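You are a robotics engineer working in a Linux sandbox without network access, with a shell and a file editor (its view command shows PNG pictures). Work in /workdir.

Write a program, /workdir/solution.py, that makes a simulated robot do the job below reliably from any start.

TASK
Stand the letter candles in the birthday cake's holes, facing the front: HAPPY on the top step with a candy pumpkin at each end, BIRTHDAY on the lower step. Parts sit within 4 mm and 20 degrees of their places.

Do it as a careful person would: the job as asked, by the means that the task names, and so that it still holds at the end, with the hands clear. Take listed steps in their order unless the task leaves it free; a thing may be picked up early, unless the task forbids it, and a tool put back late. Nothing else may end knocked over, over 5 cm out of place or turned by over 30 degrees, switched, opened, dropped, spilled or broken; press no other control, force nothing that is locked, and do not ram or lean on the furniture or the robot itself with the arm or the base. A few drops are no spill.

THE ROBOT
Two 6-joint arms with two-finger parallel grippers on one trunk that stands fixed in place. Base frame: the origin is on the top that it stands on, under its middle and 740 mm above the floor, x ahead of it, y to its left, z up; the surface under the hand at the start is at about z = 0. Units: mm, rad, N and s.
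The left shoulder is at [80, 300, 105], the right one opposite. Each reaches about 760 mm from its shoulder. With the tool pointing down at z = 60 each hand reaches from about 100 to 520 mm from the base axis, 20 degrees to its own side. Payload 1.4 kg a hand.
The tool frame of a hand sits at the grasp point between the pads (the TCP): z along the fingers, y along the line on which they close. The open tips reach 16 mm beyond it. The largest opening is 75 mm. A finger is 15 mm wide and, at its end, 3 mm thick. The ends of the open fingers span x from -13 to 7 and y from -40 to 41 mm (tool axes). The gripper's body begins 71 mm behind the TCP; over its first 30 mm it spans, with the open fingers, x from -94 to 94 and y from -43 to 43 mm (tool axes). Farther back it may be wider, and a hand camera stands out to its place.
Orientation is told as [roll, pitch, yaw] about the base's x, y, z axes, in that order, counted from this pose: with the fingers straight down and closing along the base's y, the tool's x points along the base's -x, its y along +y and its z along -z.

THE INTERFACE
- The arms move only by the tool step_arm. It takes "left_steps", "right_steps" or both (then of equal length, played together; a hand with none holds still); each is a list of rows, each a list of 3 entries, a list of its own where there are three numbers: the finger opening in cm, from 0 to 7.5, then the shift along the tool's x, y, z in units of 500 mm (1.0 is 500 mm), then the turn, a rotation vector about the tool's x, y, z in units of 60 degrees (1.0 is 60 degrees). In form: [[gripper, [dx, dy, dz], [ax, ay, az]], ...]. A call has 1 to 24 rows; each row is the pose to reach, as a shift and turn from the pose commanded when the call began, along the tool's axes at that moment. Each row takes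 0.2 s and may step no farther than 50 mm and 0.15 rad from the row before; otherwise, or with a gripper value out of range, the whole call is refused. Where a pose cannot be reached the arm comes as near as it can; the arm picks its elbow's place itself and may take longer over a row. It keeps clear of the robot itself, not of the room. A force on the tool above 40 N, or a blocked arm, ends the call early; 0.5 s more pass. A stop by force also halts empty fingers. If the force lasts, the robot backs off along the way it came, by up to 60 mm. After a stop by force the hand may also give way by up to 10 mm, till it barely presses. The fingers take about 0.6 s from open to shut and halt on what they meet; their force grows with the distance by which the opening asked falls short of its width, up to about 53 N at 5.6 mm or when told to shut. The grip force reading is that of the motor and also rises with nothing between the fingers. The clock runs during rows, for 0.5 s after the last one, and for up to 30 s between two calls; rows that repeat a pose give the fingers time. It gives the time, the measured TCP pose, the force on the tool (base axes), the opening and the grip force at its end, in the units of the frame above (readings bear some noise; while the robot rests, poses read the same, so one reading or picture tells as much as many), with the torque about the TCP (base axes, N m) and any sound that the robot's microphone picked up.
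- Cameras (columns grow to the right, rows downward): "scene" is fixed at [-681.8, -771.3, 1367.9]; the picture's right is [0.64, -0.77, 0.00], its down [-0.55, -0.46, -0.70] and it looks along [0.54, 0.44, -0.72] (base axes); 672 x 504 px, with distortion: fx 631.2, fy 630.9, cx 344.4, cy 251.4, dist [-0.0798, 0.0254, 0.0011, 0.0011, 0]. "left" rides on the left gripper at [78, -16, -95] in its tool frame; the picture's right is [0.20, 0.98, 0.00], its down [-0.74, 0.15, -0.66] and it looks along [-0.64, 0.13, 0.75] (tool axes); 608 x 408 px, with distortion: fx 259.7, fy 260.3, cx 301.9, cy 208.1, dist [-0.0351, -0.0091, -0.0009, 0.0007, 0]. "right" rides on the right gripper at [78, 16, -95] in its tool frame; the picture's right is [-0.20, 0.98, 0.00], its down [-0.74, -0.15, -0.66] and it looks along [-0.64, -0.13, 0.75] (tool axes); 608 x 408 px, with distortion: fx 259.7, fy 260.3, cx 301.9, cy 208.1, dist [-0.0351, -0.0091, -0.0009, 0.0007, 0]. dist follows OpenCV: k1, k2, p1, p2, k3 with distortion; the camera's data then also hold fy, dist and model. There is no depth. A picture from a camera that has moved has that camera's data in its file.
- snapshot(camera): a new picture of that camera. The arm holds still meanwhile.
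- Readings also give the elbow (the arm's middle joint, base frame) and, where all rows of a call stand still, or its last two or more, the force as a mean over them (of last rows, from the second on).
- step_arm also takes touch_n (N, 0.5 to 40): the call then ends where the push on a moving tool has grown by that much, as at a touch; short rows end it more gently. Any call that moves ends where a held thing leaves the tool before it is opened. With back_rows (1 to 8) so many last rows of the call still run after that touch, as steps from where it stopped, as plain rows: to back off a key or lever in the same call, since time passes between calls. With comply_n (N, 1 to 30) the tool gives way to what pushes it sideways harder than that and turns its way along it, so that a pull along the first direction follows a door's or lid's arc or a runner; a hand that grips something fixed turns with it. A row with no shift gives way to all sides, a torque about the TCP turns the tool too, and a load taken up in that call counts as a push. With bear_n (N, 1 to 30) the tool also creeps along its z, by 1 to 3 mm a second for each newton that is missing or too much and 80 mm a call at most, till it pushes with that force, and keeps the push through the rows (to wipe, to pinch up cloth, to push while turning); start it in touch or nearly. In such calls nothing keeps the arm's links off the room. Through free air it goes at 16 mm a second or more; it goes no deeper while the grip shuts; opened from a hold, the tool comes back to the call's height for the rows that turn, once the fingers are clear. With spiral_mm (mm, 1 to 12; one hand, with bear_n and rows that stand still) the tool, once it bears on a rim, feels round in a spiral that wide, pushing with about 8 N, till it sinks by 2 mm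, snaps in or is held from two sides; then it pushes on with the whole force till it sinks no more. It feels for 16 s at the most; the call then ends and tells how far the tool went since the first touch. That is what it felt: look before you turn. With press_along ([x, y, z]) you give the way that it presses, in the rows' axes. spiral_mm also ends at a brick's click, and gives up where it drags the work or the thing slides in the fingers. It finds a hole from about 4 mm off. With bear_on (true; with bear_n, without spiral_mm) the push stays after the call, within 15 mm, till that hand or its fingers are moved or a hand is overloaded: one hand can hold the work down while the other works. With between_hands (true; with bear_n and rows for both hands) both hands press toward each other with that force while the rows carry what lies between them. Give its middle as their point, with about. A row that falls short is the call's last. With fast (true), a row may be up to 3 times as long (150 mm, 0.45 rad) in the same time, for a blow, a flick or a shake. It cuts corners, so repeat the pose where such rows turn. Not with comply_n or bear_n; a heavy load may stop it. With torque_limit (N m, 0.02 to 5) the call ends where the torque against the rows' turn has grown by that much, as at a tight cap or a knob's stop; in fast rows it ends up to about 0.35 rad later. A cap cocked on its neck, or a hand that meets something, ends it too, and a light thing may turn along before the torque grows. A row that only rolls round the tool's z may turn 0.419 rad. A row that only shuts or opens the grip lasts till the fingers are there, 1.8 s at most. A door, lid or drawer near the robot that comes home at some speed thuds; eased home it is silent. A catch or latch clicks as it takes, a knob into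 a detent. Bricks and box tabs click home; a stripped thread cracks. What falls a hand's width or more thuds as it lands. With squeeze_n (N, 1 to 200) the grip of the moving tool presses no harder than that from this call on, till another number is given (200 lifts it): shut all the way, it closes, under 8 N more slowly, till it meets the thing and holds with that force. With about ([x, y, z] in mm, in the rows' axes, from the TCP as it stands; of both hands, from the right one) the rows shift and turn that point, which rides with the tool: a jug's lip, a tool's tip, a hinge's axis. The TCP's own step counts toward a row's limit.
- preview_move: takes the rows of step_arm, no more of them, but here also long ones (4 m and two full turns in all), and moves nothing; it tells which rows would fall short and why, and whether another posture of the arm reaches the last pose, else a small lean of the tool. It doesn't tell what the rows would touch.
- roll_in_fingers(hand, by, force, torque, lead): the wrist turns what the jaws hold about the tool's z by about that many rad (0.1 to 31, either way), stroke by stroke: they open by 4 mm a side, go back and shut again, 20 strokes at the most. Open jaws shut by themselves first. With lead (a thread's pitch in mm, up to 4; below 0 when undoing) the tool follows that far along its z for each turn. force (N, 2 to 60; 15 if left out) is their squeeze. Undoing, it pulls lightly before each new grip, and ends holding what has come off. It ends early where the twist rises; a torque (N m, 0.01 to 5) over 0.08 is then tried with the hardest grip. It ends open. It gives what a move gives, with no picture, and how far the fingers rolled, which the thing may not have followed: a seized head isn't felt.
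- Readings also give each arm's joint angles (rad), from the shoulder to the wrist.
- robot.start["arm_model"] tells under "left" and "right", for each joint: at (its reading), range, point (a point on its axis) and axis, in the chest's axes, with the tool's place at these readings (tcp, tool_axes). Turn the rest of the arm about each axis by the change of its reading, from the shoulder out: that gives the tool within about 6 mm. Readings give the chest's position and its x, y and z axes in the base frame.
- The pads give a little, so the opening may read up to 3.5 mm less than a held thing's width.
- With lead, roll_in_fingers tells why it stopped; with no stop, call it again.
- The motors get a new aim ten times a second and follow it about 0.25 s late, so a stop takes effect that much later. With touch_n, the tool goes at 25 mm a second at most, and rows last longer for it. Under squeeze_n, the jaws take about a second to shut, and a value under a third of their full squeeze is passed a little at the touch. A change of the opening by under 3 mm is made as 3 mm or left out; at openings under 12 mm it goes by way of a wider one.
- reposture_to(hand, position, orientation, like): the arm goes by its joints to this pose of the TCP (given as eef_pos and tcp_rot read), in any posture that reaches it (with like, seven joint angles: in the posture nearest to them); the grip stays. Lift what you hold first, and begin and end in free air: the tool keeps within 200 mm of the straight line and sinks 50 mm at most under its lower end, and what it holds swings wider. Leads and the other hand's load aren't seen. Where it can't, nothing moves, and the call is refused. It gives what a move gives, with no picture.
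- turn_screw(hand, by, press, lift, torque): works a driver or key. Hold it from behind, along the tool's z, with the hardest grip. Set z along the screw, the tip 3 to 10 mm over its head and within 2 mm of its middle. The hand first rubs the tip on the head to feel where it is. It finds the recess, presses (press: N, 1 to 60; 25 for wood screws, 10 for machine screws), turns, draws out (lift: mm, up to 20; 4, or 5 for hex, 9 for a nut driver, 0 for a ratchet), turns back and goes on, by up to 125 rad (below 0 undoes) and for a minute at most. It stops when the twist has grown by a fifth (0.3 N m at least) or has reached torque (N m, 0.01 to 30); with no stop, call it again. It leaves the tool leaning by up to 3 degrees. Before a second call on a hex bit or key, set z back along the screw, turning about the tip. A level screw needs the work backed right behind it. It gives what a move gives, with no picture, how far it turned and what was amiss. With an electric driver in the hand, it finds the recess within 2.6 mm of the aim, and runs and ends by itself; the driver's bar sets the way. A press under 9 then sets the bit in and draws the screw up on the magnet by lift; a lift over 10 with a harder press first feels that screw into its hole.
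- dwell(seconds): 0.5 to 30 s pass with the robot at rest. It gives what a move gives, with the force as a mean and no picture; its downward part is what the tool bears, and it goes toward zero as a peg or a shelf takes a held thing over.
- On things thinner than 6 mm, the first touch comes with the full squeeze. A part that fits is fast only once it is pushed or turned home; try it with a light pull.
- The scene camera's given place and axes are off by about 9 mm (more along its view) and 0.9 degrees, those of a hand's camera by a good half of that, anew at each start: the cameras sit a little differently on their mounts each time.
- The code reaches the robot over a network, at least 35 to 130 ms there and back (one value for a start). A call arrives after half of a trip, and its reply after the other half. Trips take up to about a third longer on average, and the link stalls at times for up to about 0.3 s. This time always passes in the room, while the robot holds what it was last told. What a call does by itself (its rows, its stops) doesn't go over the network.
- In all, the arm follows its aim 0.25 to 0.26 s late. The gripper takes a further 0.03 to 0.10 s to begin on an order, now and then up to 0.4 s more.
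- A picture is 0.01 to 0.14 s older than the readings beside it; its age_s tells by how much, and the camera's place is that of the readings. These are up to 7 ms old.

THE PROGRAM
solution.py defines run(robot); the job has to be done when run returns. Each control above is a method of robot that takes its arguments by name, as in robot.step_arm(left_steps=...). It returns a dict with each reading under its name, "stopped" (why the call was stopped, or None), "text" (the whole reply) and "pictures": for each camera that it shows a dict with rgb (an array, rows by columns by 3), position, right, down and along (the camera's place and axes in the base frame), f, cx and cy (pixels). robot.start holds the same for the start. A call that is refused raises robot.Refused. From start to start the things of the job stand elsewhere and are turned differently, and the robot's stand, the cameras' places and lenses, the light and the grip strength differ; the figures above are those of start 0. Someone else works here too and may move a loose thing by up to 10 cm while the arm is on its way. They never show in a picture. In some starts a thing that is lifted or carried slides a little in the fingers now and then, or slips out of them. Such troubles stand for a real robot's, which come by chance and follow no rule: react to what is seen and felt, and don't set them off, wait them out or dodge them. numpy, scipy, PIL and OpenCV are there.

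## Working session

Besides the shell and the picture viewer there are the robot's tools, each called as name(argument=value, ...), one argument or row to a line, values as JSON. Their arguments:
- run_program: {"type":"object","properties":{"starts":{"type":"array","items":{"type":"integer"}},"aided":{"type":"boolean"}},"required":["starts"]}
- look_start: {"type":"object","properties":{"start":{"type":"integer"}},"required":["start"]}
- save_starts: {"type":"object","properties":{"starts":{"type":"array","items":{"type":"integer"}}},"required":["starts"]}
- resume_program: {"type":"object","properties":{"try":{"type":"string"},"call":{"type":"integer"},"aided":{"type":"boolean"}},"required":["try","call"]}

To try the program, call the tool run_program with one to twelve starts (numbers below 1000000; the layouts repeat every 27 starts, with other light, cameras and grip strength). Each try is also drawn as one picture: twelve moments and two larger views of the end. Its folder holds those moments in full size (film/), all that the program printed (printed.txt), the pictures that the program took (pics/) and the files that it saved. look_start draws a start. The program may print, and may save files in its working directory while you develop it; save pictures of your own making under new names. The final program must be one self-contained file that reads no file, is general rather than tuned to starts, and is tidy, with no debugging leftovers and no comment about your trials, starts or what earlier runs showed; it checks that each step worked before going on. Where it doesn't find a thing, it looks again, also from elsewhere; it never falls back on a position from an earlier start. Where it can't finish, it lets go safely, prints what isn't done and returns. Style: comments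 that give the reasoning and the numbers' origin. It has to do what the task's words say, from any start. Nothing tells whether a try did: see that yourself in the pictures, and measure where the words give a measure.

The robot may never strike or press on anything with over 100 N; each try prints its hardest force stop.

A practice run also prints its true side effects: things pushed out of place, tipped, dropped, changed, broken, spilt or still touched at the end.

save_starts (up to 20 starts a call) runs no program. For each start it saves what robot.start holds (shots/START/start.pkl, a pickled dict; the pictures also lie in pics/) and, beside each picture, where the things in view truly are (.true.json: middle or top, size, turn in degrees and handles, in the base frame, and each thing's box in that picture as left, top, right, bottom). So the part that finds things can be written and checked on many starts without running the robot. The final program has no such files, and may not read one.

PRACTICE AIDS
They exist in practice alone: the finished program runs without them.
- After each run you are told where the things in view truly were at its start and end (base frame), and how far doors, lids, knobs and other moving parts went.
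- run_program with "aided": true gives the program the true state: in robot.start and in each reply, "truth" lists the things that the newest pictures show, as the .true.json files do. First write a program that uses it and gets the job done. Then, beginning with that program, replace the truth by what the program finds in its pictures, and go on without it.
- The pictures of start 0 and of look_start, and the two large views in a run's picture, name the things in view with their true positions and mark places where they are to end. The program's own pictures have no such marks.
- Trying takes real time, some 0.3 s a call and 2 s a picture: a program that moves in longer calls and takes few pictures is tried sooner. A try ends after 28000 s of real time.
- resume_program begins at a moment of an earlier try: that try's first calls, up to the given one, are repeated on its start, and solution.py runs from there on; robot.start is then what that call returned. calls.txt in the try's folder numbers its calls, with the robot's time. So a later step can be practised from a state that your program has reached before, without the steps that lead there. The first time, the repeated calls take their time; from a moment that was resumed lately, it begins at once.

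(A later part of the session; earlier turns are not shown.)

```bash
cd /workdir; cat runs/028_start153/printed.txt | head -80; echo ------; cat runs/028_start141/printed.txt | head -150
```

```text
[6] look left 
[8] look left cake:155/180@215,-12,-89
[10] look left cake:157/160@217,-12,-89
[12] look left cake:133/150@215,-12,-89
[15] look right cake:171/177@220,-9,-88 block:89/100@248,-325,88
[17] look right cake:176/180@220,-9,-88
[19] look right cake:146/146@220,-9,-88
[21] look right cake:141/142@220,-9,-88
[23] look right block:69/69@246,-329,88
[25] look right cake:125/156@220,-9,-88
[27] look right block:85/87@247,-329,88 cake:150/157@220,-9,-88
[29] look right cake:208/234@220,-8,-88
[33] look left block:61/68@248,-329,88
[35] look left cake:119/159@221,-8,-88
parts I0/177 P1/176 H2/171 Y3/-170 pumpkin4/60 H6/170 T7/-174 places 2
left [ 1.2 -0.5  0.3  1.7  0.4 -1.2] [-1.2 -2.3  0.1] [-0.   0.6 -0.   0.6  0.5  1.3]
right [ 0.5  0.2 -0.3 -0.7  1.6 -3.4] [-1.4 -2.8 -0.1] [-0.6 -0.5  0.5 -0.1  0.1  1.1]
[37] look left 
[39] look left 
[41] look left 
[43] look left cake:119/137@221,-8,-88
[46] look right 
[48] look right 
[50] look right 
[52] look right cake:124/130@221,-8,-88
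[54] look right block:70/74@248,-330,88
[56] look right cake:124/155@221,-8,-88
[58] look right block:86/87@248,-330,88 cake:148/157@221,-8,-88
[60] look right cake:203/234@221,-8,-88
[64] look left block:66/70@249,-330,88
[66] look left cake:125/161@221,-8,-88
parts I0/177 P1/176 H2/171 Y3/-170 pumpkin4/60 H6/170 T7/-174 places 2
left [ 1.2 -0.4  0.3  1.6  0.4 -1.3] [-1.1 -2.4  0.1] [-0.   0.6 -0.   0.5  0.4  1.4]
right [ 0.4  0.2 -0.2 -0.7  1.7 -3.2] [-1.3 -2.6  0.1] [-0.7 -0.6  0.5 -0.2  0.1  1.2]
[66] MOVE hole 1 H cost 20.8 right tilt 20 cake [-68.  42. 108.] 0
[69] look right block:60/65@249,-330,88
    confirm H 76/81 [-1.4  0.3 -0.6] [ 0.7  0.5 -0.1]
[74] look right block:51/51@249,-329,88
    confirm H 81/83 [-0.3  0.1 -0.7] [-0.4 -0.2  0.2]
[80]  closed width 8.4 miss [-0.4  0.2 -0.5] y 0.0
[90] look right cake:66/67@221,-8,-88
[91] watch 329.91850941534705 [  6.7 208.3 258.5]
[92] look left cake:139/168@221,-8,-88
[101] look right cake:41/41@221,-8,-88
[102] look left cake:138/168@221,-8,-88
      hold turn -0.1 shift [ 0.3 -2.2] left [0.1 1. ] [102] h22 steer [1.3 1.6 0.4] tip [ 3.2  1.1 23.8] doubt 0.4 F 0.7
[107] look right cake:43/43@221,-8,-88
[108] look left cake:138/167@221,-8,-88
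      hold turn -0.6 shift [ 0.5 -2.4] left [0.3 0.5] [108] h5 steer [-0.5 -0.3 -0.8] tip [-0.7  0.6  6. ] doubt 0.3 F -0.5
[114] look right cake:44/44@221,-8,-88
[115] look left cake:132/161@221,-8,-88
      hold turn -0.5 shift [ 0.6 -2.6] left [0.1 0.4] [115] h-2 steer [ 0.6  0.1 -0.7] tip [ 0.4 -0.6 -1.2] doubt 0.3 F 2.9
[116] sink 13 2.2
[117] sink 10 2.5
[118] sink 8 2.6
[119] sink 6 3.8
[120] sink 3 2.5
[126] look left cake:132/159@221,-8,-88
    confirm H 105/114 [0.3 0.4 0.4] [-0.2 -1.1 -4.1]
no route to 2
[126] MOVE hole 3 P cost 10.0 right tilt 20 cake [  0.  42. 108.] 0
[129] look right block:80/80@248,-330,88 cake:49/63@221,-8,-88
    confirm P 81/85 [-0.6  0.2 -0.1] [ 0.2  1.  -1. ]
[134] look right block:65/70@248,-329,88
    confirm P 79/81 [ 0.5 -0.  -0.1] [-0.1 -0.1  0. ]
[140]  closed width 8.4 miss [ 0.5 -0.4  0.8] y -0.0
[149] look right cake:79/84@221,-8,-88
[150] watch 326.8379157919357 [-18.2 112.  225.6]
[151] look left cake:177/191@221,-8,-88
[157] look right cake:56/56@221,-8,-88
[158] look left cake:173/191@221,-8,-88
      hold turn -1.2 shift [ 0.4 -1.1] left [-0.6  0.4] [158] h22 steer [0.3 0.3 0.2] tip [ 0.5  0.4 23.5] doubt 0.4 F 2.3
[160] look right cake:58/59@221,-8,-88
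[161] look left cake:172/190@221,-8,-88
      hold turn -1.5 shift [ 0.6 -1.4] left [-0.5  0.1] [161] h5 steer [ 0.5 -0.1 -0.9] tip [0.8 0.3 6.6] doubt 0.1 F -0.5
[169] look right cake:57/58@221,-8,-88
[170] look left cake:170/188@221,-8,-88
      hold turn -1.5 shift [ 0.7 -1.5] left [-0.2  0.1] [170] h-2 steer [0.3 0.2 0.7] tip [-0.3 -0.4 -3. ] doubt 0.1 F -1.5
[171] sink 13 3.2
[172] sink 10 2.8
------
[6] look left 
[8] look left block:54/55@387,268,108
[10] look left cake:228/236@372,-82,-88 block:60/61@390,272,108
[12] look left cake:193/212@373,-82,-88 block:59/60@390,272,108
[15] look right cake:101/121@371,-83,-89 block:72/74@418,-416,89
[17] look right cake:141/173@371,-84,-89
[19] look right cake:176/212@370,-85,-89 block:62/72@390,270,107
[21] look right cake:163/192@370,-86,-89 block:79/82@391,270,107
[24] look left block:47/47@393,269,107 cake:50/51@371,-87,-89
[27] look right block:48/49@418,-420,89
parts D6/-177 B5/-178 P4/-172 A7/-175 Y3/-167 R2/-171 A0/177 pumpkin1/75 pumpkin4/60 I0/172 P1/178 H6/172 T7/-169 Y3/-165 H2/-177 places 3
left [-0.2 -0.3  0.  -1.5 -2.9 -4.4] [-3.2 -2.9  6. ] [-0.4  0.3 -0.1  1.1 -0.4  0.4]
right [-0.1 -0.8 -0.2 -0.1 -1.8 -1.2] [ 5.4  0.4 11.9] [-0.4 -0.5  0.1  0.5  0.2  0.4]
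[27] MOVE hole 1 H cost 30.3 right tilt 32 cake [-68.  42. 108.] 0
[29] look right block:42/44@418,-419,89
    confirm H 66/80 [-1.4  0.7 -0.5] [ 0.1 -0.3 -2.1]
[33] look right block:27/28@418,-419,89
    confirm H 71/81 [-0.3  0.3 -0.4] [0.3 0.4 0.3]
[40]  closed width 8.6 miss [0.3 0.  0.8] y 0.8
[51] look right cake:54/56@371,-87,-89
[53] watch 233.5030306071655 [194.1  19.5 184.3]
[54] look left cake:129/147@371,-87,-89
[63] look right cake:37/37@371,-87,-89
[64] look left cake:125/147@371,-87,-89
      hold turn 0.7 shift [ 0.4 -1.9] left [-0.7 -0.9] [64] h22 steer [-0.8 -0.7  0.3] tip [ 2.   1.6 23.2] doubt 0.3 F 0.2
[69] look right cake:36/36@371,-88,-89
[70] look left cake:123/145@371,-87,-89
      hold turn 0.5 shift [ 0.5 -2.4] left [-0.4 -0.9] [70] h5 steer [-0.1  0.2 -0.1] tip [0.6 0.2 4.8] doubt 0.3 F 0.2
[73] look right cake:34/34@371,-88,-89
[74] look left cake:119/144@371,-88,-89
      hold turn 0.4 shift [ 0.6 -2.6] left [-0.2 -0.7] [74] h-2 steer [ 0.2 -0.2 -1.6] tip [-0.3  0.4  0.1] doubt 0.2 F 2.8
[75] sink 13 2.4
[76] sink 10 3.3
[77] sink 8 2.7
[78] sink 6 1.4
[79] sink 3 2.7
[85] look left cake:119/139@371,-87,-89
    confirm H 111/122 [-0.3  0.7  0. ] [-0.4 -1.9 -3.4]
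[85] MOVE hole 2 A cost 45.5 left tilt 20 cake [-119.  -44.   62.] -30
[89] look left block:65/65@394,268,107
    confirm A 56/57 [ 0.2  0.3 -0.3] [ 0.5 -0.4 -1.4]
[93] look left block:68/68@394,268,107
    confirm A 73/76 [ 0.3  0.  -0.7] [-0.3  0.1 -0.2]
[99]  closed width 8.6 miss [-0.7  0.  -0.5] y -0.2
[109] look left cake:105/109@371,-87,-89
[111] watch 261.60759358268393 [143.2 -36.6 238.4]
[112] look right cake:131/148@371,-88,-89
[123] look left cake:112/114@371,-87,-89
[124] look right cake:131/147@370,-87,-89
      hold turn -0.6 shift [-0.9 -1.3] left [0.4 0.4] [124] h22 steer [ 0.5 -0.1  0.2] tip [ 1.1  0.7 23.9] doubt 0.3 F -1.1
[128] look left cake:92/98@370,-87,-89
[129] look right cake:131/146@370,-87,-89
      hold turn -0.9 shift [-0.9 -1.4] left [0.3 0.4] [129] h5 steer [-0.4  0.2 -0.2] tip [1.2 0.2 5.8] doubt 0.3 F 2.0
[131] look left cake:94/99@370,-87,-89
[132] look right cake:127/145@370,-87,-89
      hold turn -0.2 shift [-1.  -1.5] left [0.2 0.4] [132] h5 steer [ 0.4 -0.2  0.1] tip [-0.1 -0.5  4.8] doubt 0.2 F -0.1
[139] look left cake:84/93@370,-87,-89
[140] look right cake:125/144@370,-87,-89
      hold turn -0.8 shift [-1.  -1.5] left [0.2 0.4] [140] h-2 steer [-0.3  0.3  0.3] tip [-0.2  0.6 -2. ] doubt 0.3 F -2.1
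[141] sink 13 -1.2
[142] sink 10 -0.1
[143] sink 8 2.5
[144] sink 6 2.5
[145] sink 3 2.3
[153] look right cake:122/140@370,-87,-89
    confirm A 76/77 [-1.   0.5 -0.2] [0.5 0.6 0.7]
[153] MOVE hole 2 A cost 35.4 right tilt 26 cake [-34.  42. 108.] 0
[156] look right cake:96/96@370,-87,-89 block:66/77@393,268,107
    confirm A 80/80 [ 0.3 -0.2  0.4] [ 0.5 -0.7 -2. ]
[165] look right cake:41/42@370,-87,-89 block:63/72@393,268,107
    confirm A 64/75 [ 0.   0.1 -0.4] [-0.5 -0.3 -0.1]
[172]  closed width 8.3 miss [0.1 0.6 0.1] y -0.2
[185] look right cake:72/72@370,-87,-89 block:49/57@393,268,107
[187] watch 234.8030058694783 [204.9   6.7 202.9]
[188] look left cake:130/137@370,-88,-89
[198] look right cake:43/43@370,-88,-89 block:45/50@393,268,107
[199] look left cake:132/137@370,-88,-89
      hold turn -1.1 shift [ 0.7 -0.4] left [-0.2 -0.8] [199] h22 steer [0.4 1.3 1.2] tip [ 1.  -1.7 20.9] doubt 0.2 F -2.9
[203] look right cake:42/42@370,-88,-89
[204] look left cake:125/137@371,-88,-89
      hold turn -0.2 shift [ 0.6 -0.3] left [-0.2 -0.5] [204] h5 steer [ 0.5  0.1 -0.1] tip [2.3 0.9 5.6] doubt 0.2 F -3.5
[209] look right cake:43/43@370,-88,-89
[210] look left cake:131/137@371,-88,-89
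      hold turn -0.0 shift [ 0.6 -0.4] left [-1.1  0.1] [210] h5 steer [-1.6  0.  -1. ] tip [-0.4  2.1  6.6] doubt 0.0 F -3.2
[213] look right cake:42/42@371,-88,-89
[214] look left cake:131/136@371,-88,-89
      hold turn -0.0 shift [ 0.6 -0.4] left [-0.1 -0.4] [214] h5 steer [ 0.5 -0.   0.1] tip [-1.1 -1.8  4.1] doubt 0.0 F -0.9
[219] look right cake:42/42@371,-88,-89
[220] look left cake:124/137@371,-88,-89
      hold turn 0.0 shift [ 0.6 -0.4] left [-0.2 -0.5] [220] h5 steer [1.4 0.9 1.2] tip [ 0.7 -1.7  3.6] doubt 0.0 F 4.2
[224] look right cake:40/42@371,-88,-89
[225] look left cake:127/137@371,-88,-89
      hold turn -0.0 shift [ 0.6 -0.4] left [-0.4 -0.5] [225] h5 steer [-0.2 -0.5 -0.1] tip [-0.3  0.6  5.9] doubt 0.0 F -3.6
[232] look right cake:42/42@371,-88,-89
[233] look left cake:125/135@371,-88,-89
      hold turn -0.0 shift [ 0.6 -0.4] left [-0.1 -0.7] [233] h-2 steer [-0.5  0.2  0.5] tip [ 0.4  0.2 -2.4] doubt 0.0 F -2.4
[234] sink 13 3.1
[235] sink 10 3.5
[236] sink 8 1.6
[237] sink 6 2.7
[238] sink 3 3.3
[244] look left cake:126/129@371,-88,-89
    confirm A 80/87 [-0.5 -0.1  0.2] [ 0.6 -1.5 -1.4]
[244] MOVE hole 3 P cost 42.7 right tilt 20 cake [ 51. -44.  62.] 30
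[249] look right block:70/72@417,-421,89
    confirm P 104/106 [ 0.1 -0.2 -0.2] [-1.1  0.8 -2. ]
[253] look right block:58/64@417,-421,89
    confirm P 94/94 [ 0.5 -0.2 -0.3] [-0.  -0.8 -0.4]
[259]  closed width 8.6 miss [-0.3  0.5 -0.7] y -0.6
[271] look right cake:108/109@371,-88,-89
[272] watch 333.208714422937 [421.  159.6 177.3]
[273] look left cake:93/100@371,-87,-89
[283] look right cake:88/88@371,-87,-89
[284] look left cake:92/100@371,-87,-89
      hold turn -1.3 shift [ 0.5 -0.2] left [-0.6  0.4] [284] h22 steer [0.3 0.4 1.4] tip [ 0.7 -1.2 21.1] doubt 0.2 F 1.4
[289] look right cake:84/84@371,-87,-89
[290] look left cake:89/98@371,-87,-89
      hold turn -1.5 shift [ 0.6 -0.3] left [-0.6  0.3] [290] h5 steer [-0.2 -0.1 -0. ] tip [-0.3  0.3  5. ] doubt 0.1 F 1.4
[296] look right cake:81/82@371,-87,-89
[297] look left cake:82/90@371,-87,-89
      hold turn -1.5 shift [ 0.7 -0.4] left [-0.5  0.3] [297] h-2 steer [ 0.4 -0.   0.9] tip [ 0.5 -0.4 -2.8] doubt 0.0 F -2.7
[298] sink 13 2.6
[299] sink 10 3.0
[300] sink 8 2.5
[301] sink 6 3.0
[302] sink 3 2.2
[310] look left cake:80/86@371,-87,-89
    confirm P 94/98 [-0.5 -0.3 -0.3] [ 0.6 -0.1  2.6]
[310] MOVE hole 3 P cost 33.5 right tilt 26 cake [  0.  42. 108.] 0
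[314] look right cake:70/70@371,-87,-89
    confirm P 72/77 [-0.2  0.5  0.8] [ 0.   0.6 -3.6]
[322] look right cake:52/52@371,-87,-89
    confirm P 69/77 [-0.2  0.  -0.1] [-0.2  0.6  0.4]
[329]  closed width 8.6 miss [-0.5  0.4  0.7] y 0.7
[342] look right cake:70/73@371,-87,-89
[343] watch 221.59389992786342 [236.2  44.4 133.3]
[344] look left cake:104/124@371,-87,-89
[351] look right cake:50/51@371,-87,-89
[352] look left cake:104/127@371,-87,-89
      hold turn 1.7 shift [-0.8  0.3] left [-0.3  0.6] [352] h22 steer [ 0.2 -0.1  1.2] tip [ 1.1 -0.1 21.4] doubt 0.2 F -3.8
[357] look right cake:49/50@371,-87,-89
[358] look left cake:102/126@371,-87,-89
      hold turn 1.7 shift [-0.8  0.5] left [-0.3  0.3] [358] h5 steer [ 0.7  0.7 -0.6] tip [ 0.4 -0.7  4.3] doubt 0.2 F 3.0
[362] look right cake:46/48@371,-87,-89
[363] look left cake:104/124@371,-87,-89
      hold turn 2.2 shift [-0.9  0.4] left [-0.8  0.3] [363] h-2 steer [-0.   0.4 -0. ] tip [ 1.3  0.1 -1.9] doubt 0.3 F 3.7
[364] sink 13 2.7
[365] sink 10 3.9
[366] sink 8 2.7
[367] sink 6 0.6
```

```bash
cd /workdir; cat src/90_job.py
```

```text
# --------------------------------------------------------------------------------------
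# Going about and looking
# --------------------------------------------------------------------------------------

# Postures as the TCP's bearing (degrees, outward), radius and height, the lean and the roll.
# The first sweep shows the top in front of the robot; the second shows it from elsewhere.
SWEEPS = [[(35, 230, 220, 19, -100), (-5, 210, 220, 19, -60), (-35, 230, 220, 19, -10), (-58, 280, 220, 19, 35)],
          [(60, 260, 260, 30, -70), (15, 260, 260, 35, -10), (-20, 300, 260, 25, 20), (-45, 200, 260, 35, 0)]]


def travel(world, arm, q, shares=(1.0, 0.6, 0.2)):
    """Goes to a posture if there is a free way, with the widest berth to the robot that leaves one."""
    for share in shares:
        path = path_to(Room(world, limbs=arm.other.body(arm.other.true_angles()), share=share), arm, q)
        if path is not None:
            arm.follow(path)
            return True
    return False


def parking(arm):
    """A posture high up on its own side, clear of the cake and of the other arm."""
    return posture(arm, *SWEEPS[0][0])


def park(world, arm):
    return np.abs(arm.true_angles() - parking(arm)).max() < 0.2 or travel(world, arm, parking(arm))


def go(world, arm, q):
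    """Goes to a posture with the other arm out of the way."""
    if not park(world, arm.other):
        park(world, arm)
        park(world, arm.other)
    if not (travel(world, arm, q, [1.0]) or park(world, arm) and travel(world, arm, q)):
        raise Trouble(f"the {arm.name} arm finds no free way")


def look(world, arm, at=None):
    """Takes a picture and finds the known things in it, above all the one that it is aimed at."""
    view = arm.look()
    for thing in sorted(world.things, key=lambda thing: thing is not at):
        track(world, view, thing, insist=thing is at)
    DBG("look", view)
    return view


def sweep(world, stands):
    """Both arms search the table from these postures."""
    views = []
    for arm, stand in itertools.product(world.arms, stands):
        with contextlib.suppress(Trouble):
            go(world, arm, posture(arm, *stand))
            views.append(look(world, arm))
            discover(world, views[-1])
    return views


def views_of(world, thing, points):
    """Views of points on a thing, along the way that the letters on it face, each from a new place."""
    tried = []
    for _ in range(6):
        screens = [(other.pose, other.model.shape) for other in world.things]
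        options = [(*option, arm) for arm in world.arms if not arm.held for option in itertools.islice(
            lookouts(Room(world, limbs=arm.other.body(parking(arm.other))), arm,
                     apply(thing.pose, points), thing.pose[:3, 1], tried, screens), 1)]
        if not options:
            return
        _, q, eye, arm = max(options, key=lambda option: option[0])
        tried.append(eye)
        arm.opening = 0  # shut fingers hide less
        with contextlib.suppress(Trouble):
            go(world, arm, q)
            view = look(world, arm, thing)
            if thing in view.found:
                yield view


def find_parts(world, views):
    """Looks at the blocks and the cake, from up to three places each, till no part is missing."""
    tours = {thing: views_of(world, thing, thing.model.holes + 20 * UP) for thing in world.things[::-1]}
    for _ in range(3):
        for thing, tour in tours.items():
            if world.missing:
                views += itertools.islice(tour, 1)
                inspect(world, views, thing)
        for block in world.blocks:
            find_strays(world, views, block)
    DBG("survey", world)


def survey(world, robot):
    """Finds the cake, the blocks and all parts; from other places too, if one sweep leaves any missing."""
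    views = [View(arm, robot.start["pictures"][arm.name]) for arm in world.arms]
    for view in views:
        find_fingers(world, view)
        discover(world, view)
    for arm in world.arms:
        arm.anchor()
        arm.opening = 0
        park(world, arm)
    for stands in SWEEPS:
        if world.missing or world.cake.place is None:
            views += sweep(world, stands)
            find_parts(world, views)
    if world.cake.place is None:
        raise Trouble("the cake was not found")


def overlook(world, arm, thing, tool):
    """Goes over a tool pose, above all that may stand on the thing, and looks."""
    top = stages(arm, tool, thing.model.height)[-1]
    # Drawn back toward the camera's side as far as it has risen, the hand keeps the thing in sight.
    back = tool[:3, 0] * (1, 1, 0) * min(top[2, 3] - tool[2, 3], 90) / np.linalg.norm(tool[:2, 0])
    room = Room(world)
    for share in (1, 0.6, 0.3, 0):
        T = pose(p=share * back) @ raised(tool, HOVER)
        if arm.spare(T) > 0.05 or share == 0:
            q = way_up(arm, arm.reach(T), thing.model.height)[-1]
            if room.clearance_of(arm, q) > MARGIN - 1:
                break
    go(world, arm, q)
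    return look(world, arm, thing)


def watch(world, arm, thing, seat, tried):
    """Brings the other hand's camera to where it sees the held part's face and spike over a seat,
    away from the places that were tried. Gives its view from there, or None."""
    watcher, tool = arm.other, thing.pose @ seat @ inv(arm.held.local)
    watcher.opening = 0
    hover = raised(tool, SPIKE)
    postures = [arm.true_angles(), arm.reach(tool), way_up(arm, arm.reach(tool), thing.model.height)[-1]]
    room = Room(world, limbs=[solid for q in postures for solid in arm.body(q)])
    screens = [(other.pose, other.model.shape) for other in world.things] + arm.body(arm.reach(hover))[:3]
    screens += [(part.pose, part.kind.bulk) for part in world.parts if part.on]
    points = apply(hover @ arm.held.local, [(0, 0, -21), (0, 0, -17), (0, 0, -10), (-11, 0, 2), (11, 0, 2)])
    for _, q, eye in itertools.islice(lookouts(room, watcher, points, tool[:3, 1], tried, screens), 12):
        if travel(world, watcher, q, [1.0]):
            tried.append(eye)
            DBG("watch", np.linalg.norm(eye - points[0]), eye)
            view = look(world, watcher, thing)
            if thing in view.found:
                return view
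    return None


# --------------------------------------------------------------------------------------
# The job
# --------------------------------------------------------------------------------------

def seen_pose(view, thing):
    """A thing's pose for the next short move: as this view shows it, with the arm's error in it."""
    return view.camera @ view.pose_of(thing)


def squared(local, grasp):
    """The pads centre a part between them and turn it flat to them: its pose in the tool then."""
    across = local[:3, :3] @ grasp[:3, 1]
    return pose(rot(np.cross(across, (0, 1, 0))) @ local[:3, :3], local[:3, 3] * (1, 0, 1))


def take(world, part, arm, grasp):
    """Grips a standing part and draws it straight up out of its hole."""
    kind, thing, planned = part.kind, part.on, part.pose
    height, pads = thing.model.height, apply(inv(grasp), kind.middle)

    def located(view, close):
        # From high up a finger may hide the part. The edges of what it stands on then have to do.
        if not confirm(world, view, part) and (close or thing not in view.found):
            world.parts.remove(part)
            raise Trouble(f"the {kind.name} does not show where it stood")
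        if apart(part.pose, planned) > 15 or grip_cost(Room(world, part), arm, kind, part.pose @ grasp) == math.inf:
            raise Trouble(f"the {kind.name} stands otherwise than planned")
        return seen_pose(view, thing) @ part.local

    arm.opening = open_for(kind)
    place = located(overlook(world, arm, thing, planned @ grasp), close=False)
    # A second look, with the fingers' ends just over the part, tells that nothing was moved meanwhile.
    for T in stages(arm, raised(place @ grasp, HOVER), height)[::-1][:-1] + [raised(place @ grasp, HOVER)]:
        arm.steer(T, pads, 2.0, tries=2)
    place = located(look(world, arm, thing), close=True)
    tool = place @ grasp
    for T in stages(arm, tool, height)[3::-1]:
        arm.steer(T, pads, 2.0, tries=2)
    arm.steer(tool, pads, 0.8)
    arm.fingers(0)
    local = inv(arm.tool()) @ place
    DBG("closed", arm, _MISS, local)
    if not arm.grips(kind):
        arm.fingers(open_for(kind))
        raise Trouble(f"the fingers did not close on the {kind.name}")
    part.on, part.local, arm.held = None, squared(local, grasp), part
    arm.hold = Hold(part)
    for T in stages(arm, tool, height):
        arm.steer(T, pads, 2.0, tries=2)


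def sink(arm, tool, depth):
    """Lets the spike down from the mouth of its hole, and tells whether it got to the bottom. It ends
    3 mm short, and the part drops the rest, so that the hand never presses on the cake."""
    for height in np.linspace(depth - 5, 3, 5):
        arm.steer(raised(tool, height), apply(arm.held.local, TIP), 2.0, tries=1)
        DBG("sink", round(height), arm.push)
        # Friction alone reads up to 4.5 N on the way down, and each millimetre of a blocked step adds 1.5 N.
        if arm.push > 5.5:
            return height < 7
    return True


def insert(world, arm, thing, seat):
    """Brings the held part's spike into a hole in steps, and checks its tip from both hands after
    each, as the icing must not be pricked. Gives the tool's pose with the part in its seat."""
    part, stood, planned = arm.held, thing.pose, thing.pose @ seat @ inv(arm.held.local)
    depth, tried = SPIKE - thing.model.seat, []
    base = seen_pose(overlook(world, arm, thing, planned), thing)

    def aim():
        if apart(thing.pose @ seat, stood @ seat) > 15:
            raise Trouble(f"the {thing.model.name} has been moved")
        # A part that has slid is barely held, so it is carried off again only if the hand has no room here.
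        tool = thing.pose @ seat @ inv(part.local)
        if apart(tool, planned) > 15 and grip_cost(Room(world), arm, part.kind, tool) == math.inf:
            raise Trouble(f"the {part.kind.name} has slid in the fingers")
        return base @ seat @ inv(part.local)

    aim()
    if not watch(world, arm, thing, seat, tried):
        raise Trouble(f"the {arm.other.name} hand finds no place to watch from")
    gap = 22  # from the tip down to the hole's rim; at first as much as a part can slide and still be held
    for T in stages(arm, raised(aim(), depth + gap), thing.model.height)[::-1][:-2]:
        arm.steer(T, apply(part.local, TIP), 2.0, tries=2)
    for count in range(12):
        for height in [2] * (gap < 0) + [gap]:  # friction swerves the tool most as it sets off
            arm.steer(raised(aim(), depth + height), apply(part.local, TIP), MOUTH / 4)
        own, side = look(world, arm, thing), look(world, arm.other, thing)
        side = side if thing in side.found else watch(world, arm, thing, seat, tried)
        if not side:
            raise Trouble(f"the {thing.model.name} is out of sight")
        DBG("pair", world, own, side, part, thing, seat)
        before = part.local
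        base, doubt = sight(world, own, side, thing)
        miss = np.linalg.norm(apply(inv(base @ seat) @ arm.tool() @ part.local, TIP)[:2])
        DBG("down", gap, _MISS, apply(inv(base @ seat) @ arm.tool() @ part.local, TIP) + (0, 0, thing.model.seat), doubt, arm.push)
        # The tip is aimed from 5 mm over the rim, then checked 2 mm inside it. Where the sight of it
        # leaves doubt, the other hand tries another place. The demand eases a little with each try.
        if apart(before, part.local) > 7:  # it has slid: its odds start afresh, at a safe height
            arm.hold, gap = Hold(part), max(gap, 12)
        elif gap < 0 and miss < 0.85 * MOUTH and sink(arm, aim(), depth):
            return aim()
        elif not (gap == 5 and doubt > 1.4 and len(tried) < 3 and watch(world, arm, thing, seat, tried)):
            gap = -2 if gap == 5 and miss < (0.45 + 0.02 * count) * MOUTH else 5
    raise Trouble(f"the {part.kind.name} could not be lined up with its hole")


def put(world, arm, thing, seat):
    """Stands the held part in a hole, and checks that it shows there once the hand is away."""
    part = arm.held
    tool, tip = insert(world, arm, thing, seat), apply(part.local, TIP)
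    part.on, part.local, arm.held = thing, seat, None
    arm.fingers(open_for(part.kind))
    for T in stages(arm, tool, thing.model.height)[1:]:
        arm.steer(T, tip, 3.0, tries=1)
    views = itertools.chain([look(world, arm.other, thing)],
                            itertools.islice(views_of(world, thing, apply(seat, box((-8, 8), (0,), (5, 30)))), 2))
    if not any(confirm(world, view, part, 3 * DEG) for view in views):
        world.parts.remove(part)
        raise Trouble(f"the {part.kind.name} does not show in its hole")


def recover(world, known):
    """After a trouble: both arms go up and away, and what has been lost sight of is looked for."""
    for arm in world.arms:
        if arm.held and not arm.grips(arm.held.kind):
            world.parts.remove(arm.held)
            arm.held = None
    withdraw(world)
    for arm in world.arms:
        arm.anchor()
    if len(world.parts) < known:
        find_parts(world, [])


def withdraw(world):
    """Parks both arms, the lower one first, and twice over in case one was in the other's way."""
    for arm in sorted(world.arms, key=lambda arm: lowest(arm, arm.true_angles())) * 2:
        with contextlib.suppress(Trouble):
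            park(world, arm)


def carry_out(world, part, arm, grasp, thing, seat):
    """One move of a part. If it fails, the next plan shuns the pose at which it did."""
    known, source, aim = len(world.parts), part.on, None
    try:
        if not arm.held:
            aim = part.pose @ grasp
            take(world, part, arm, grasp)
        aim = thing.pose @ seat @ grasp
        put(world, arm, thing, seat)
    except Trouble as trouble:
        print(f"Trying again: {trouble}")
        world.failed.append(aim)
        world.slips[source, part.kind] += arm.held is part and not arm.grips(part.kind)
        recover(world, known)


def lay_down(world, arm):
    """The last resort for a part that no hole takes: it is let go just over a clear spot of the table.
    The table is sure to reach only as far to the sides as the blocks stand."""
    room = Room(world, limbs=arm.other.body(parking(arm.other)))
    spots = [posture(arm, bearing, radius, 80, 19, roll) for bearing in range(-90, 46, 15)
             for radius in (150, 200, 250) for roll in (-90, 0, 90)]
    spots = [q for q in spots if arm.kin.spare(q) > 0.1 and abs(arm.kin.tool(q)[1, 3]) < 400]
    go(world, arm, max(spots, key=lambda q: room.clearance_of(arm, q)))
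    arm.steer(raised(arm.tool(), 3 - lowest(arm, arm.true_angles())), PADS, 3.0, tries=2)
    world.parts.remove(arm.held)
    arm.held = None
    arm.fingers(50)


def fill(world, hole):
    """Fills one hole of the cake if it can, and ends with empty hands. A route takes three moves at the
    most. Once as many moves have failed as there are parts, something is amiss that no retry mends."""
    for _ in range(8):
        move = not filled(world, hole) and len(world.failed) < len(ORDER) and choose_move(world, hole)
        if not move:
            break
        carry_out(world, *move)
    for arm in world.arms * 3:  # a part that can't get to its hole goes into any free one
        cost, move = next_move(world, arm.held, None) if arm.held else (math.inf, None)
        if cost < math.inf:
            carry_out(world, arm.held, *move)
    for arm in world.arms:
        if arm.held:
            lay_down(world, arm)


def check(world):
    """Looks at the cake from the front till each part on it has shown in its place."""
    unseen = [part for part in world.parts if part.on is world.cake]
    for view in itertools.islice(views_of(world, world.cake, Cake.holes + 20 * UP), 4):
        unseen = [part for part in unseen if not confirm(world, view, part, 3 * DEG)]
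        if not unseen:
            return
    world.parts = [part for part in world.parts if part not in unseen]


def run(robot):
    world = World([Arm(robot, name) for name in ("left", "right")])
    try:
        survey(world, robot)
        for _ in range(2):  # a second round for what the check finds amiss
            for hole in ORDER:
                fill(world, hole)
            check(world)
            find_parts(world, [])
            if all(filled(world, hole) for hole in ORDER):
                break
    except Trouble as trouble:
        print(f"Stopped: {trouble}")
    withdraw(world)
    undone = [f"{WANTED[hole]} ({'top' if hole < 7 else 'lower'} step)" for hole in ORDER if not filled(world, hole)]
    print("Not done: " + ", ".join(undone) if undone else "All 15 parts stand in their holes.")
```

```bash
cd /workdir; grep -nE "Trying|Stopped|Not done|All 15|Trace|MOVE|parts " runs/028_start141/printed.txt; echo; grep -nE "Trying|Stopped|Not done|All 15|Trace|MOVE|parts " runs/028_start153/printed.txt; ls runs/028_start153 | head -20
```

```text
11:parts D6/-177 B5/-178 P4/-172 A7/-175 Y3/-167 R2/-171 A0/177 pumpkin1/75 pumpkin4/60 I0/172 P1/178 H6/172 T7/-169 Y3/-165 H2/-177 places 3
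14:[27] MOVE hole 1 H cost 30.3 right tilt 32 cake [-68.  42. 108.] 0
39:[85] MOVE hole 2 A cost 45.5 left tilt 20 cake [-119.  -44.   62.] -30
67:[153] MOVE hole 2 A cost 35.4 right tilt 26 cake [-34.  42. 108.] 0
104:[244] MOVE hole 3 P cost 42.7 right tilt 20 cake [ 51. -44.  62.] 30
129:[310] MOVE hole 3 P cost 33.5 right tilt 26 cake [  0.  42. 108.] 0
154:[374] MOVE hole 4 P cost 21.7 left tilt 20 cake [-119.  -44.   62.] -30
179:[436] MOVE hole 4 P cost 11.7 right tilt 32 cake [ 34.  42. 108.] 0
204:[498] MOVE hole 5 Y cost 33.6 left tilt 20 cake [-119.  -44.   62.] -30
229:[563] MOVE hole 5 Y cost 23.6 right tilt 32 cake [ 68.  42. 108.] 0
254:[626] MOVE hole 0 pumpkin cost 39.4 left tilt 26 cake [-102.   42.  108.] -90
282:[698] MOVE hole 6 pumpkin cost 19.8 right tilt 20 cake [102.  42. 108.] 0
313:[773] MOVE hole 7 B cost 10.0 left tilt 20 cake [-119.  -44.   62.] 0
344:[849] MOVE hole 8 I cost 20.0 right tilt 20 cake [-51. -44.  62.] 60
369:[917] MOVE hole 8 I cost 10.0 left tilt 20 cake [-85. -44.  62.] 0
394:[986] MOVE hole 9 R cost 10.5 left tilt 20 cake [-51. -44.  62.] 0
419:[1055] MOVE hole 10 T cost 10.7 right tilt 20 cake [-17. -44.  62.] 0
444:[1122] MOVE hole 11 H cost 19.1 right tilt 0 cake [ 17. -44.  62.] 6
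469:[1195] MOVE hole 12 D cost 18.8 left tilt 26 cake [ 51. -44.  62.] 0
509:[1283] MOVE hole 13 A cost 24.2 left tilt 38 cake [119. -44.  62.] 30
543:Trying again: the A does not show in its hole
553:parts D12/4 B7/5 P4/-2 A2/-1 Y5/-2 R9/1 pumpkin0/-90 pumpkin6/0 I8/0 P3/-2 H1/-3 T10/-1 Y3/-165 H11/6 places 5
557:[1399] MOVE hole 14 Y cost 11.7 right tilt 8 cake [119. -44.  62.] 0
609:parts D12/0 B7/7 P4/3 A2/-1 Y5/-2 R9/0 pumpkin0/-90 pumpkin6/0 I8/-1 P3/2 H1/-5 T10/-2 YNone/2 HNone/4 places 7
612:[1497] MOVE hole 11 H cost 32.7 right tilt 14 block [-84. -40.  28.] 0
617:Trying again: the H does not show where it stood
627:parts D12/0 B7/7 P4/3 A2/-1 Y5/-2 R9/0 pumpkin0/-90 pumpkin6/0 I8/-1 P3/2 H1/-5 T10/-2 YNone/2 HNone/12 places 8
630:[1532] MOVE hole 11 H cost 37.7 left tilt 26 block [-84. -40.  28.] -150
663:[1615] MOVE hole 11 H cost 15.9 left tilt 20 cake [ 17. -44.  62.] 0
689:[1673] MOVE hole 14 Y cost 10.0 right tilt 20 cake [119. -44.  62.] 0
739:parts D12/-2 B7/9 P4/3 A2/-1 Y5/-2 R9/1 pumpkin0/-90 pumpkin6/-0 I8/-2 P3/2 H1/-5 T10/-2 Y14/0 H11/-3 places 10
742:Not done: A (lower step)

15:parts I0/177 P1/176 H2/171 Y3/-170 pumpkin4/60 H6/170 T7/-174 places 2
32:parts I0/177 P1/176 H2/171 Y3/-170 pumpkin4/60 H6/170 T7/-174 places 2
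35:[66] MOVE hole 1 H cost 20.8 right tilt 20 cake [-68.  42. 108.] 0
61:[126] MOVE hole 3 P cost 10.0 right tilt 20 cake [  0.  42. 108.] 0
87:[181] MOVE hole 5 Y cost 10.0 right tilt 20 cake [ 68.  42. 108.] 0
112:[234] MOVE hole 0 pumpkin cost 16.9 right tilt 20 cake [-102.   42.  108.] 30
148:[310] MOVE hole 8 I cost 12.3 right tilt 8 cake [-85. -44.  62.] 0
180:[381] MOVE hole 10 T cost 10.0 right tilt 20 cake [-17. -44.  62.] 0
205:[437] MOVE hole 11 H cost 10.8 right tilt 26 cake [ 17. -44.  62.] 0
250:parts I8/-3 P3/-3 H1/-7 Y5/2 pumpkin0/30 H11/-0 T10/-1 places 2
275:parts I8/-2 P3/-3 H1/-8 Y5/3 pumpkin0/30 H11/-0 T10/-1 places 2
278:Not done: A (top step), P (top step), pumpkin (top step), B (lower step), R (lower step), D (lower step), A (lower step), Y (lower step)
calls.txt
film
film.png
log.pkl
notes.pkl
pics
printed.txt
solution.py
```

```bash
cd /workdir; cat src/75_things.py; cat dev/rp.py; cat dev/pics.py
```

```text
# --------------------------------------------------------------------------------------
# Finding the fingers, the cake and the blocks in a view
# --------------------------------------------------------------------------------------

CELL = 7.0  # mm, of the top views that are searched
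FIELD = np.stack(np.meshgrid(np.arange(-60, 680, CELL), np.arange(-680, 680, CELL), indexing="ij"), -1)
SURPRISE = 30.0  # a chi-square of six degrees of freedom passes this once in 25,000 times
CAMERA = np.zeros(3)


def covers(world, view, but=None):
    """All that may hide something in a view, as (pose in the camera, shape)."""
    tool = inv(view.arm.mount)
    out = [(tool, gripper(view.opening))]
    out += [(view.pose_of(thing), thing.model.shape) for thing in world.things if thing is not but]
    out += [(view.pose_of(part.on) @ part.local, part.kind.bulk)
            for part in world.parts if part.on and but not in (part, part.on)]
    held = view.arm.held
    if held not in (None, but):
        out += [(tool @ held.local, shape) for shape in [held.kind.bulk, POINT]]
    back = inv(view.camera)
    if but is not None and but is view.arm.other.held:
        return out
    return out + [(back @ T, shape) for T, shape in view.other_arm]


def find_fingers(world, view):
    """The fingers are always in the picture, and tell how the camera sits on its mount."""
    fit = Fit(view, *world.expect(view, None), lambda T: [finger_edges(view.arm.width)])
    if fit.share > 0.7:
        world.record(view, None, fit)


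def fit_thing(world, view, thing, guess, spread):
    """Fits the cake or a block by those of its edges that nothing known hides."""
    others = covers(world, view, thing)
    own = [(part.local, part.kind.bulk) for part in world.parts if part.on is thing]
    free = world.free_holes(thing)
    if thing is not world.cake and not thing.inspected:  # any of its holes may hold a letter
        own, free = [(pose(p=hole), Letter.bulk) for hole in thing.model.holes], []

    def edges(T):
        groups = thing.model.edges(inv(T)[:3, 3], free)
        P = apply(T, np.concatenate([group[0] for group in groups]))
        shown = ~hidden(CAMERA, P, others + [(T @ local, shape) for local, shape in own], 1.5)
        ends = np.cumsum([len(group[0]) for group in groups])
        return [select(group, keep) for group, keep in zip(groups, np.split(shown, ends))]

    return Fit(view, guess, spread, edges)


@functools.cache
def area_kernels(model):
    """For each yaw in steps of 10 degrees, the weights of the model's areas on the search grid."""
    grid = CELL * (np.moveaxis(np.indices((67, 67)), 0, -1) - 33)
    kernels = {}
    for yaw in np.arange(0, model.turn - 0.01, 10 * DEG):
        u, v = np.moveaxis(grid @ rot([0, 0, yaw])[:2, :2], -1, 0)
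        layers = kernels[yaw] = {}
        for colour, z, (half, front, back), weight in model.areas:
            inside = np.minimum(half - np.abs(u), np.minimum(v - front, back - v))
            layers[colour, z] = layers.get((colour, z), 0) + weight * np.clip(inside / CELL + 0.5, 0, 1)
    return kernels


def likely_poses(view, model, allowed):
    """Where the model's coloured areas match the picture as seen from above, best first."""
    kernels, back, top_views = area_kernels(model), inv(view.camera), {}
    for colour, z in kernels[0]:
        P = apply(back, np.dstack([FIELD, np.full(FIELD.shape[:2], z)]))
        top_views[colour, z] = sample(view.features[colour], view.px(P)) * view.shows(P)
    score = allowed * np.array([sum(cv2.filter2D(top_views[key], -1, kernel, borderType=cv2.BORDER_CONSTANT)
                                    for key, kernel in layers.items()) for layers in kernels.values()])
    # Less than 25 cells' worth of a match is hardly a corner of the thing.
    peaks = np.argwhere((score == ndimage.maximum_filter(score, 5, mode="wrap")) & (score > max(25, score.max() / 2)))
    peaks = sorted(peaks, key=lambda peak: -score[tuple(peak)])[:4]
    return [back @ upright(*FIELD[i, j], list(kernels)[k]) for k, i, j in peaks]


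def search(world, view, thing, allowed):
    """The best fit of a thing anywhere on the allowed cells, if it leaves no doubt."""
    def refit(guess, size):
        fit = fit_thing(world, view, thing, guess, size ** 2 * spread_of(1, 1, 1, 0.003, 0.003, 0.007))
        if fit.share > 0.4:  # its first rounds may have been led astray, so once more from there
            fit = fit_thing(world, view, thing, fit.T, 25 * spread_of(1, 1, 1, 0.005, 0.005, 0.007))
        return fit

    fits = [refit(guess, 14) for guess in likely_poses(view, thing.model, allowed)]
    if not fits:
        return None
    best = max(fits, key=lambda fit: fit.merit)
    # A fit that is one hole off along the rows meets most edges, too.
    pitch = thing.model.holes[1] - thing.model.holes[0]
    best = max([best] + [refit(best.T @ pose(p=k * pitch), 5) for k in (-1, 1)], key=lambda fit: fit.merit)
    lean = math.acos(min(1, (view.camera @ best.T)[2, 2]))
    return best if beyond_doubt(best) and lean < 12 * DEG else None


def beyond_doubt(fit):
    """Right fits meet four fifths of their edges or more, and from nearby are good to a millimetre."""
    return fit.met > 50 and fit.share > 0.76 and np.diag(fit.spread)[:3].max() < 1.5 ** 2


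def agrees(world, view, thing, fit, slack=0):
    """Whether a fit shows a thing at its place, give or take the covariance slack."""
    T, spread = world.expect(view, thing.place)
    off = six(inv(T) @ fit.T)
    return off @ np.linalg.solve(spread + fit.spread + slack, off) < SURPRISE


def within(place, radius):
    return np.linalg.norm(FIELD - place[:2], axis=-1) < radius


LOOSE = spread_of(2, 2, 1, 0.003, 0.003, 0.02)  # a thing may have been nudged, and the arm has some play
MOVED = spread_of(100, 100, 2, 0.01, 0.01, 1)  # wherever it is put, it stands level on the table


def track(world, view, thing, insist=False):
    """Finds a known thing in a view, also after it was moved. Unless told to insist, it does
    not search for a thing of which little should show."""
    T, spread = world.expect(view, thing.place)
    fit = fit_thing(world, view, thing, T, spread + LOOSE)
    if fit.seen < 50 and not insist:
        return False
    near = fit.met >= (14 if insist else 35) and agrees(world, view, thing, fit, LOOSE)
    if not near or fit.share < 0.7 or np.diag(spread)[:3].max() > 8 ** 2:
        rival = search(world, view, thing, within(thing.place, 170))  # moved by 100 mm, and the arm's error
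        if rival and abs(wrap(yaw_of(inv(T) @ rival.T))) > thing.model.turn / 2:
            rival = fit_thing(world, view, thing, rival.T @ upright(0, 0, math.pi), spread + LOOSE)
        if rival and agrees(world, view, thing, rival, MOVED):
            fit = rival
        elif not (insist and near and fit.share > 0.55 and np.diag(spread)[:3].max() < 4 ** 2):
            return False  # else it is known well enough to put the missing edges down to glare
    if not agrees(world, view, thing, fit):
        if not beyond_doubt(fit):
            return False
        thing.place = world.new_place(view.camera @ fit.T)
    view.found[thing] = fit
    world.record(view, thing.place, fit)
    return True


def discover(world, view):
    """Searches a view for the cake and for blocks that are not known yet."""
    for thing in [world.cake] * (world.cake.place is None) + [Thing(Block)]:
        allowed = np.ones(FIELD.shape[:2], bool)
        for known in world.things:
            allowed &= ~within(known.place, 170)
        fit = search(world, view, thing, allowed)
        if fit:
            thing.place = world.new_place(view.camera @ fit.T)
            view.found[thing] = fit
            world.record(view, thing.place, fit)
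            if thing is not world.cake:
                world.blocks.append(thing)
from boot import *
import boot,traceback
exec(open('/workdir/dev/dbg.py').read(),boot.__dict__)
def replay(run,stop=10**9):
    R=boot.REC=Replay(run,stop)
    try: boot.run(R)
    except Exception as e:
        tb=e.__traceback__; fr={}
        while tb: fr[tb.tb_frame.f_code.co_name]=tb.tb_frame.f_locals; tb=tb.tb_next
        if not isinstance(e,EndOfLog): traceback.print_exc(limit=-2)
        return fr
if __name__=='__main__': replay(sys.argv[1],*map(int,sys.argv[2:]))
from boot import *
# usage: pics.py scale cols run:call,call ...
ims=[];lab=[]
for a in sys.argv[3:]:
    run,calls=a.split(':'); L=loadrun(run)
    for c in calls.split(','):
        for p in L[int(c)][2]['pictures'].values(): ims.append(np.ascontiguousarray(p['rgb'][::-1,::-1,::-1])); lab.append(f'{run}:{c}')
mont(ims,int(sys.argv[2]),'/workdir/view/a.png',float(sys.argv[1]),lab)
```

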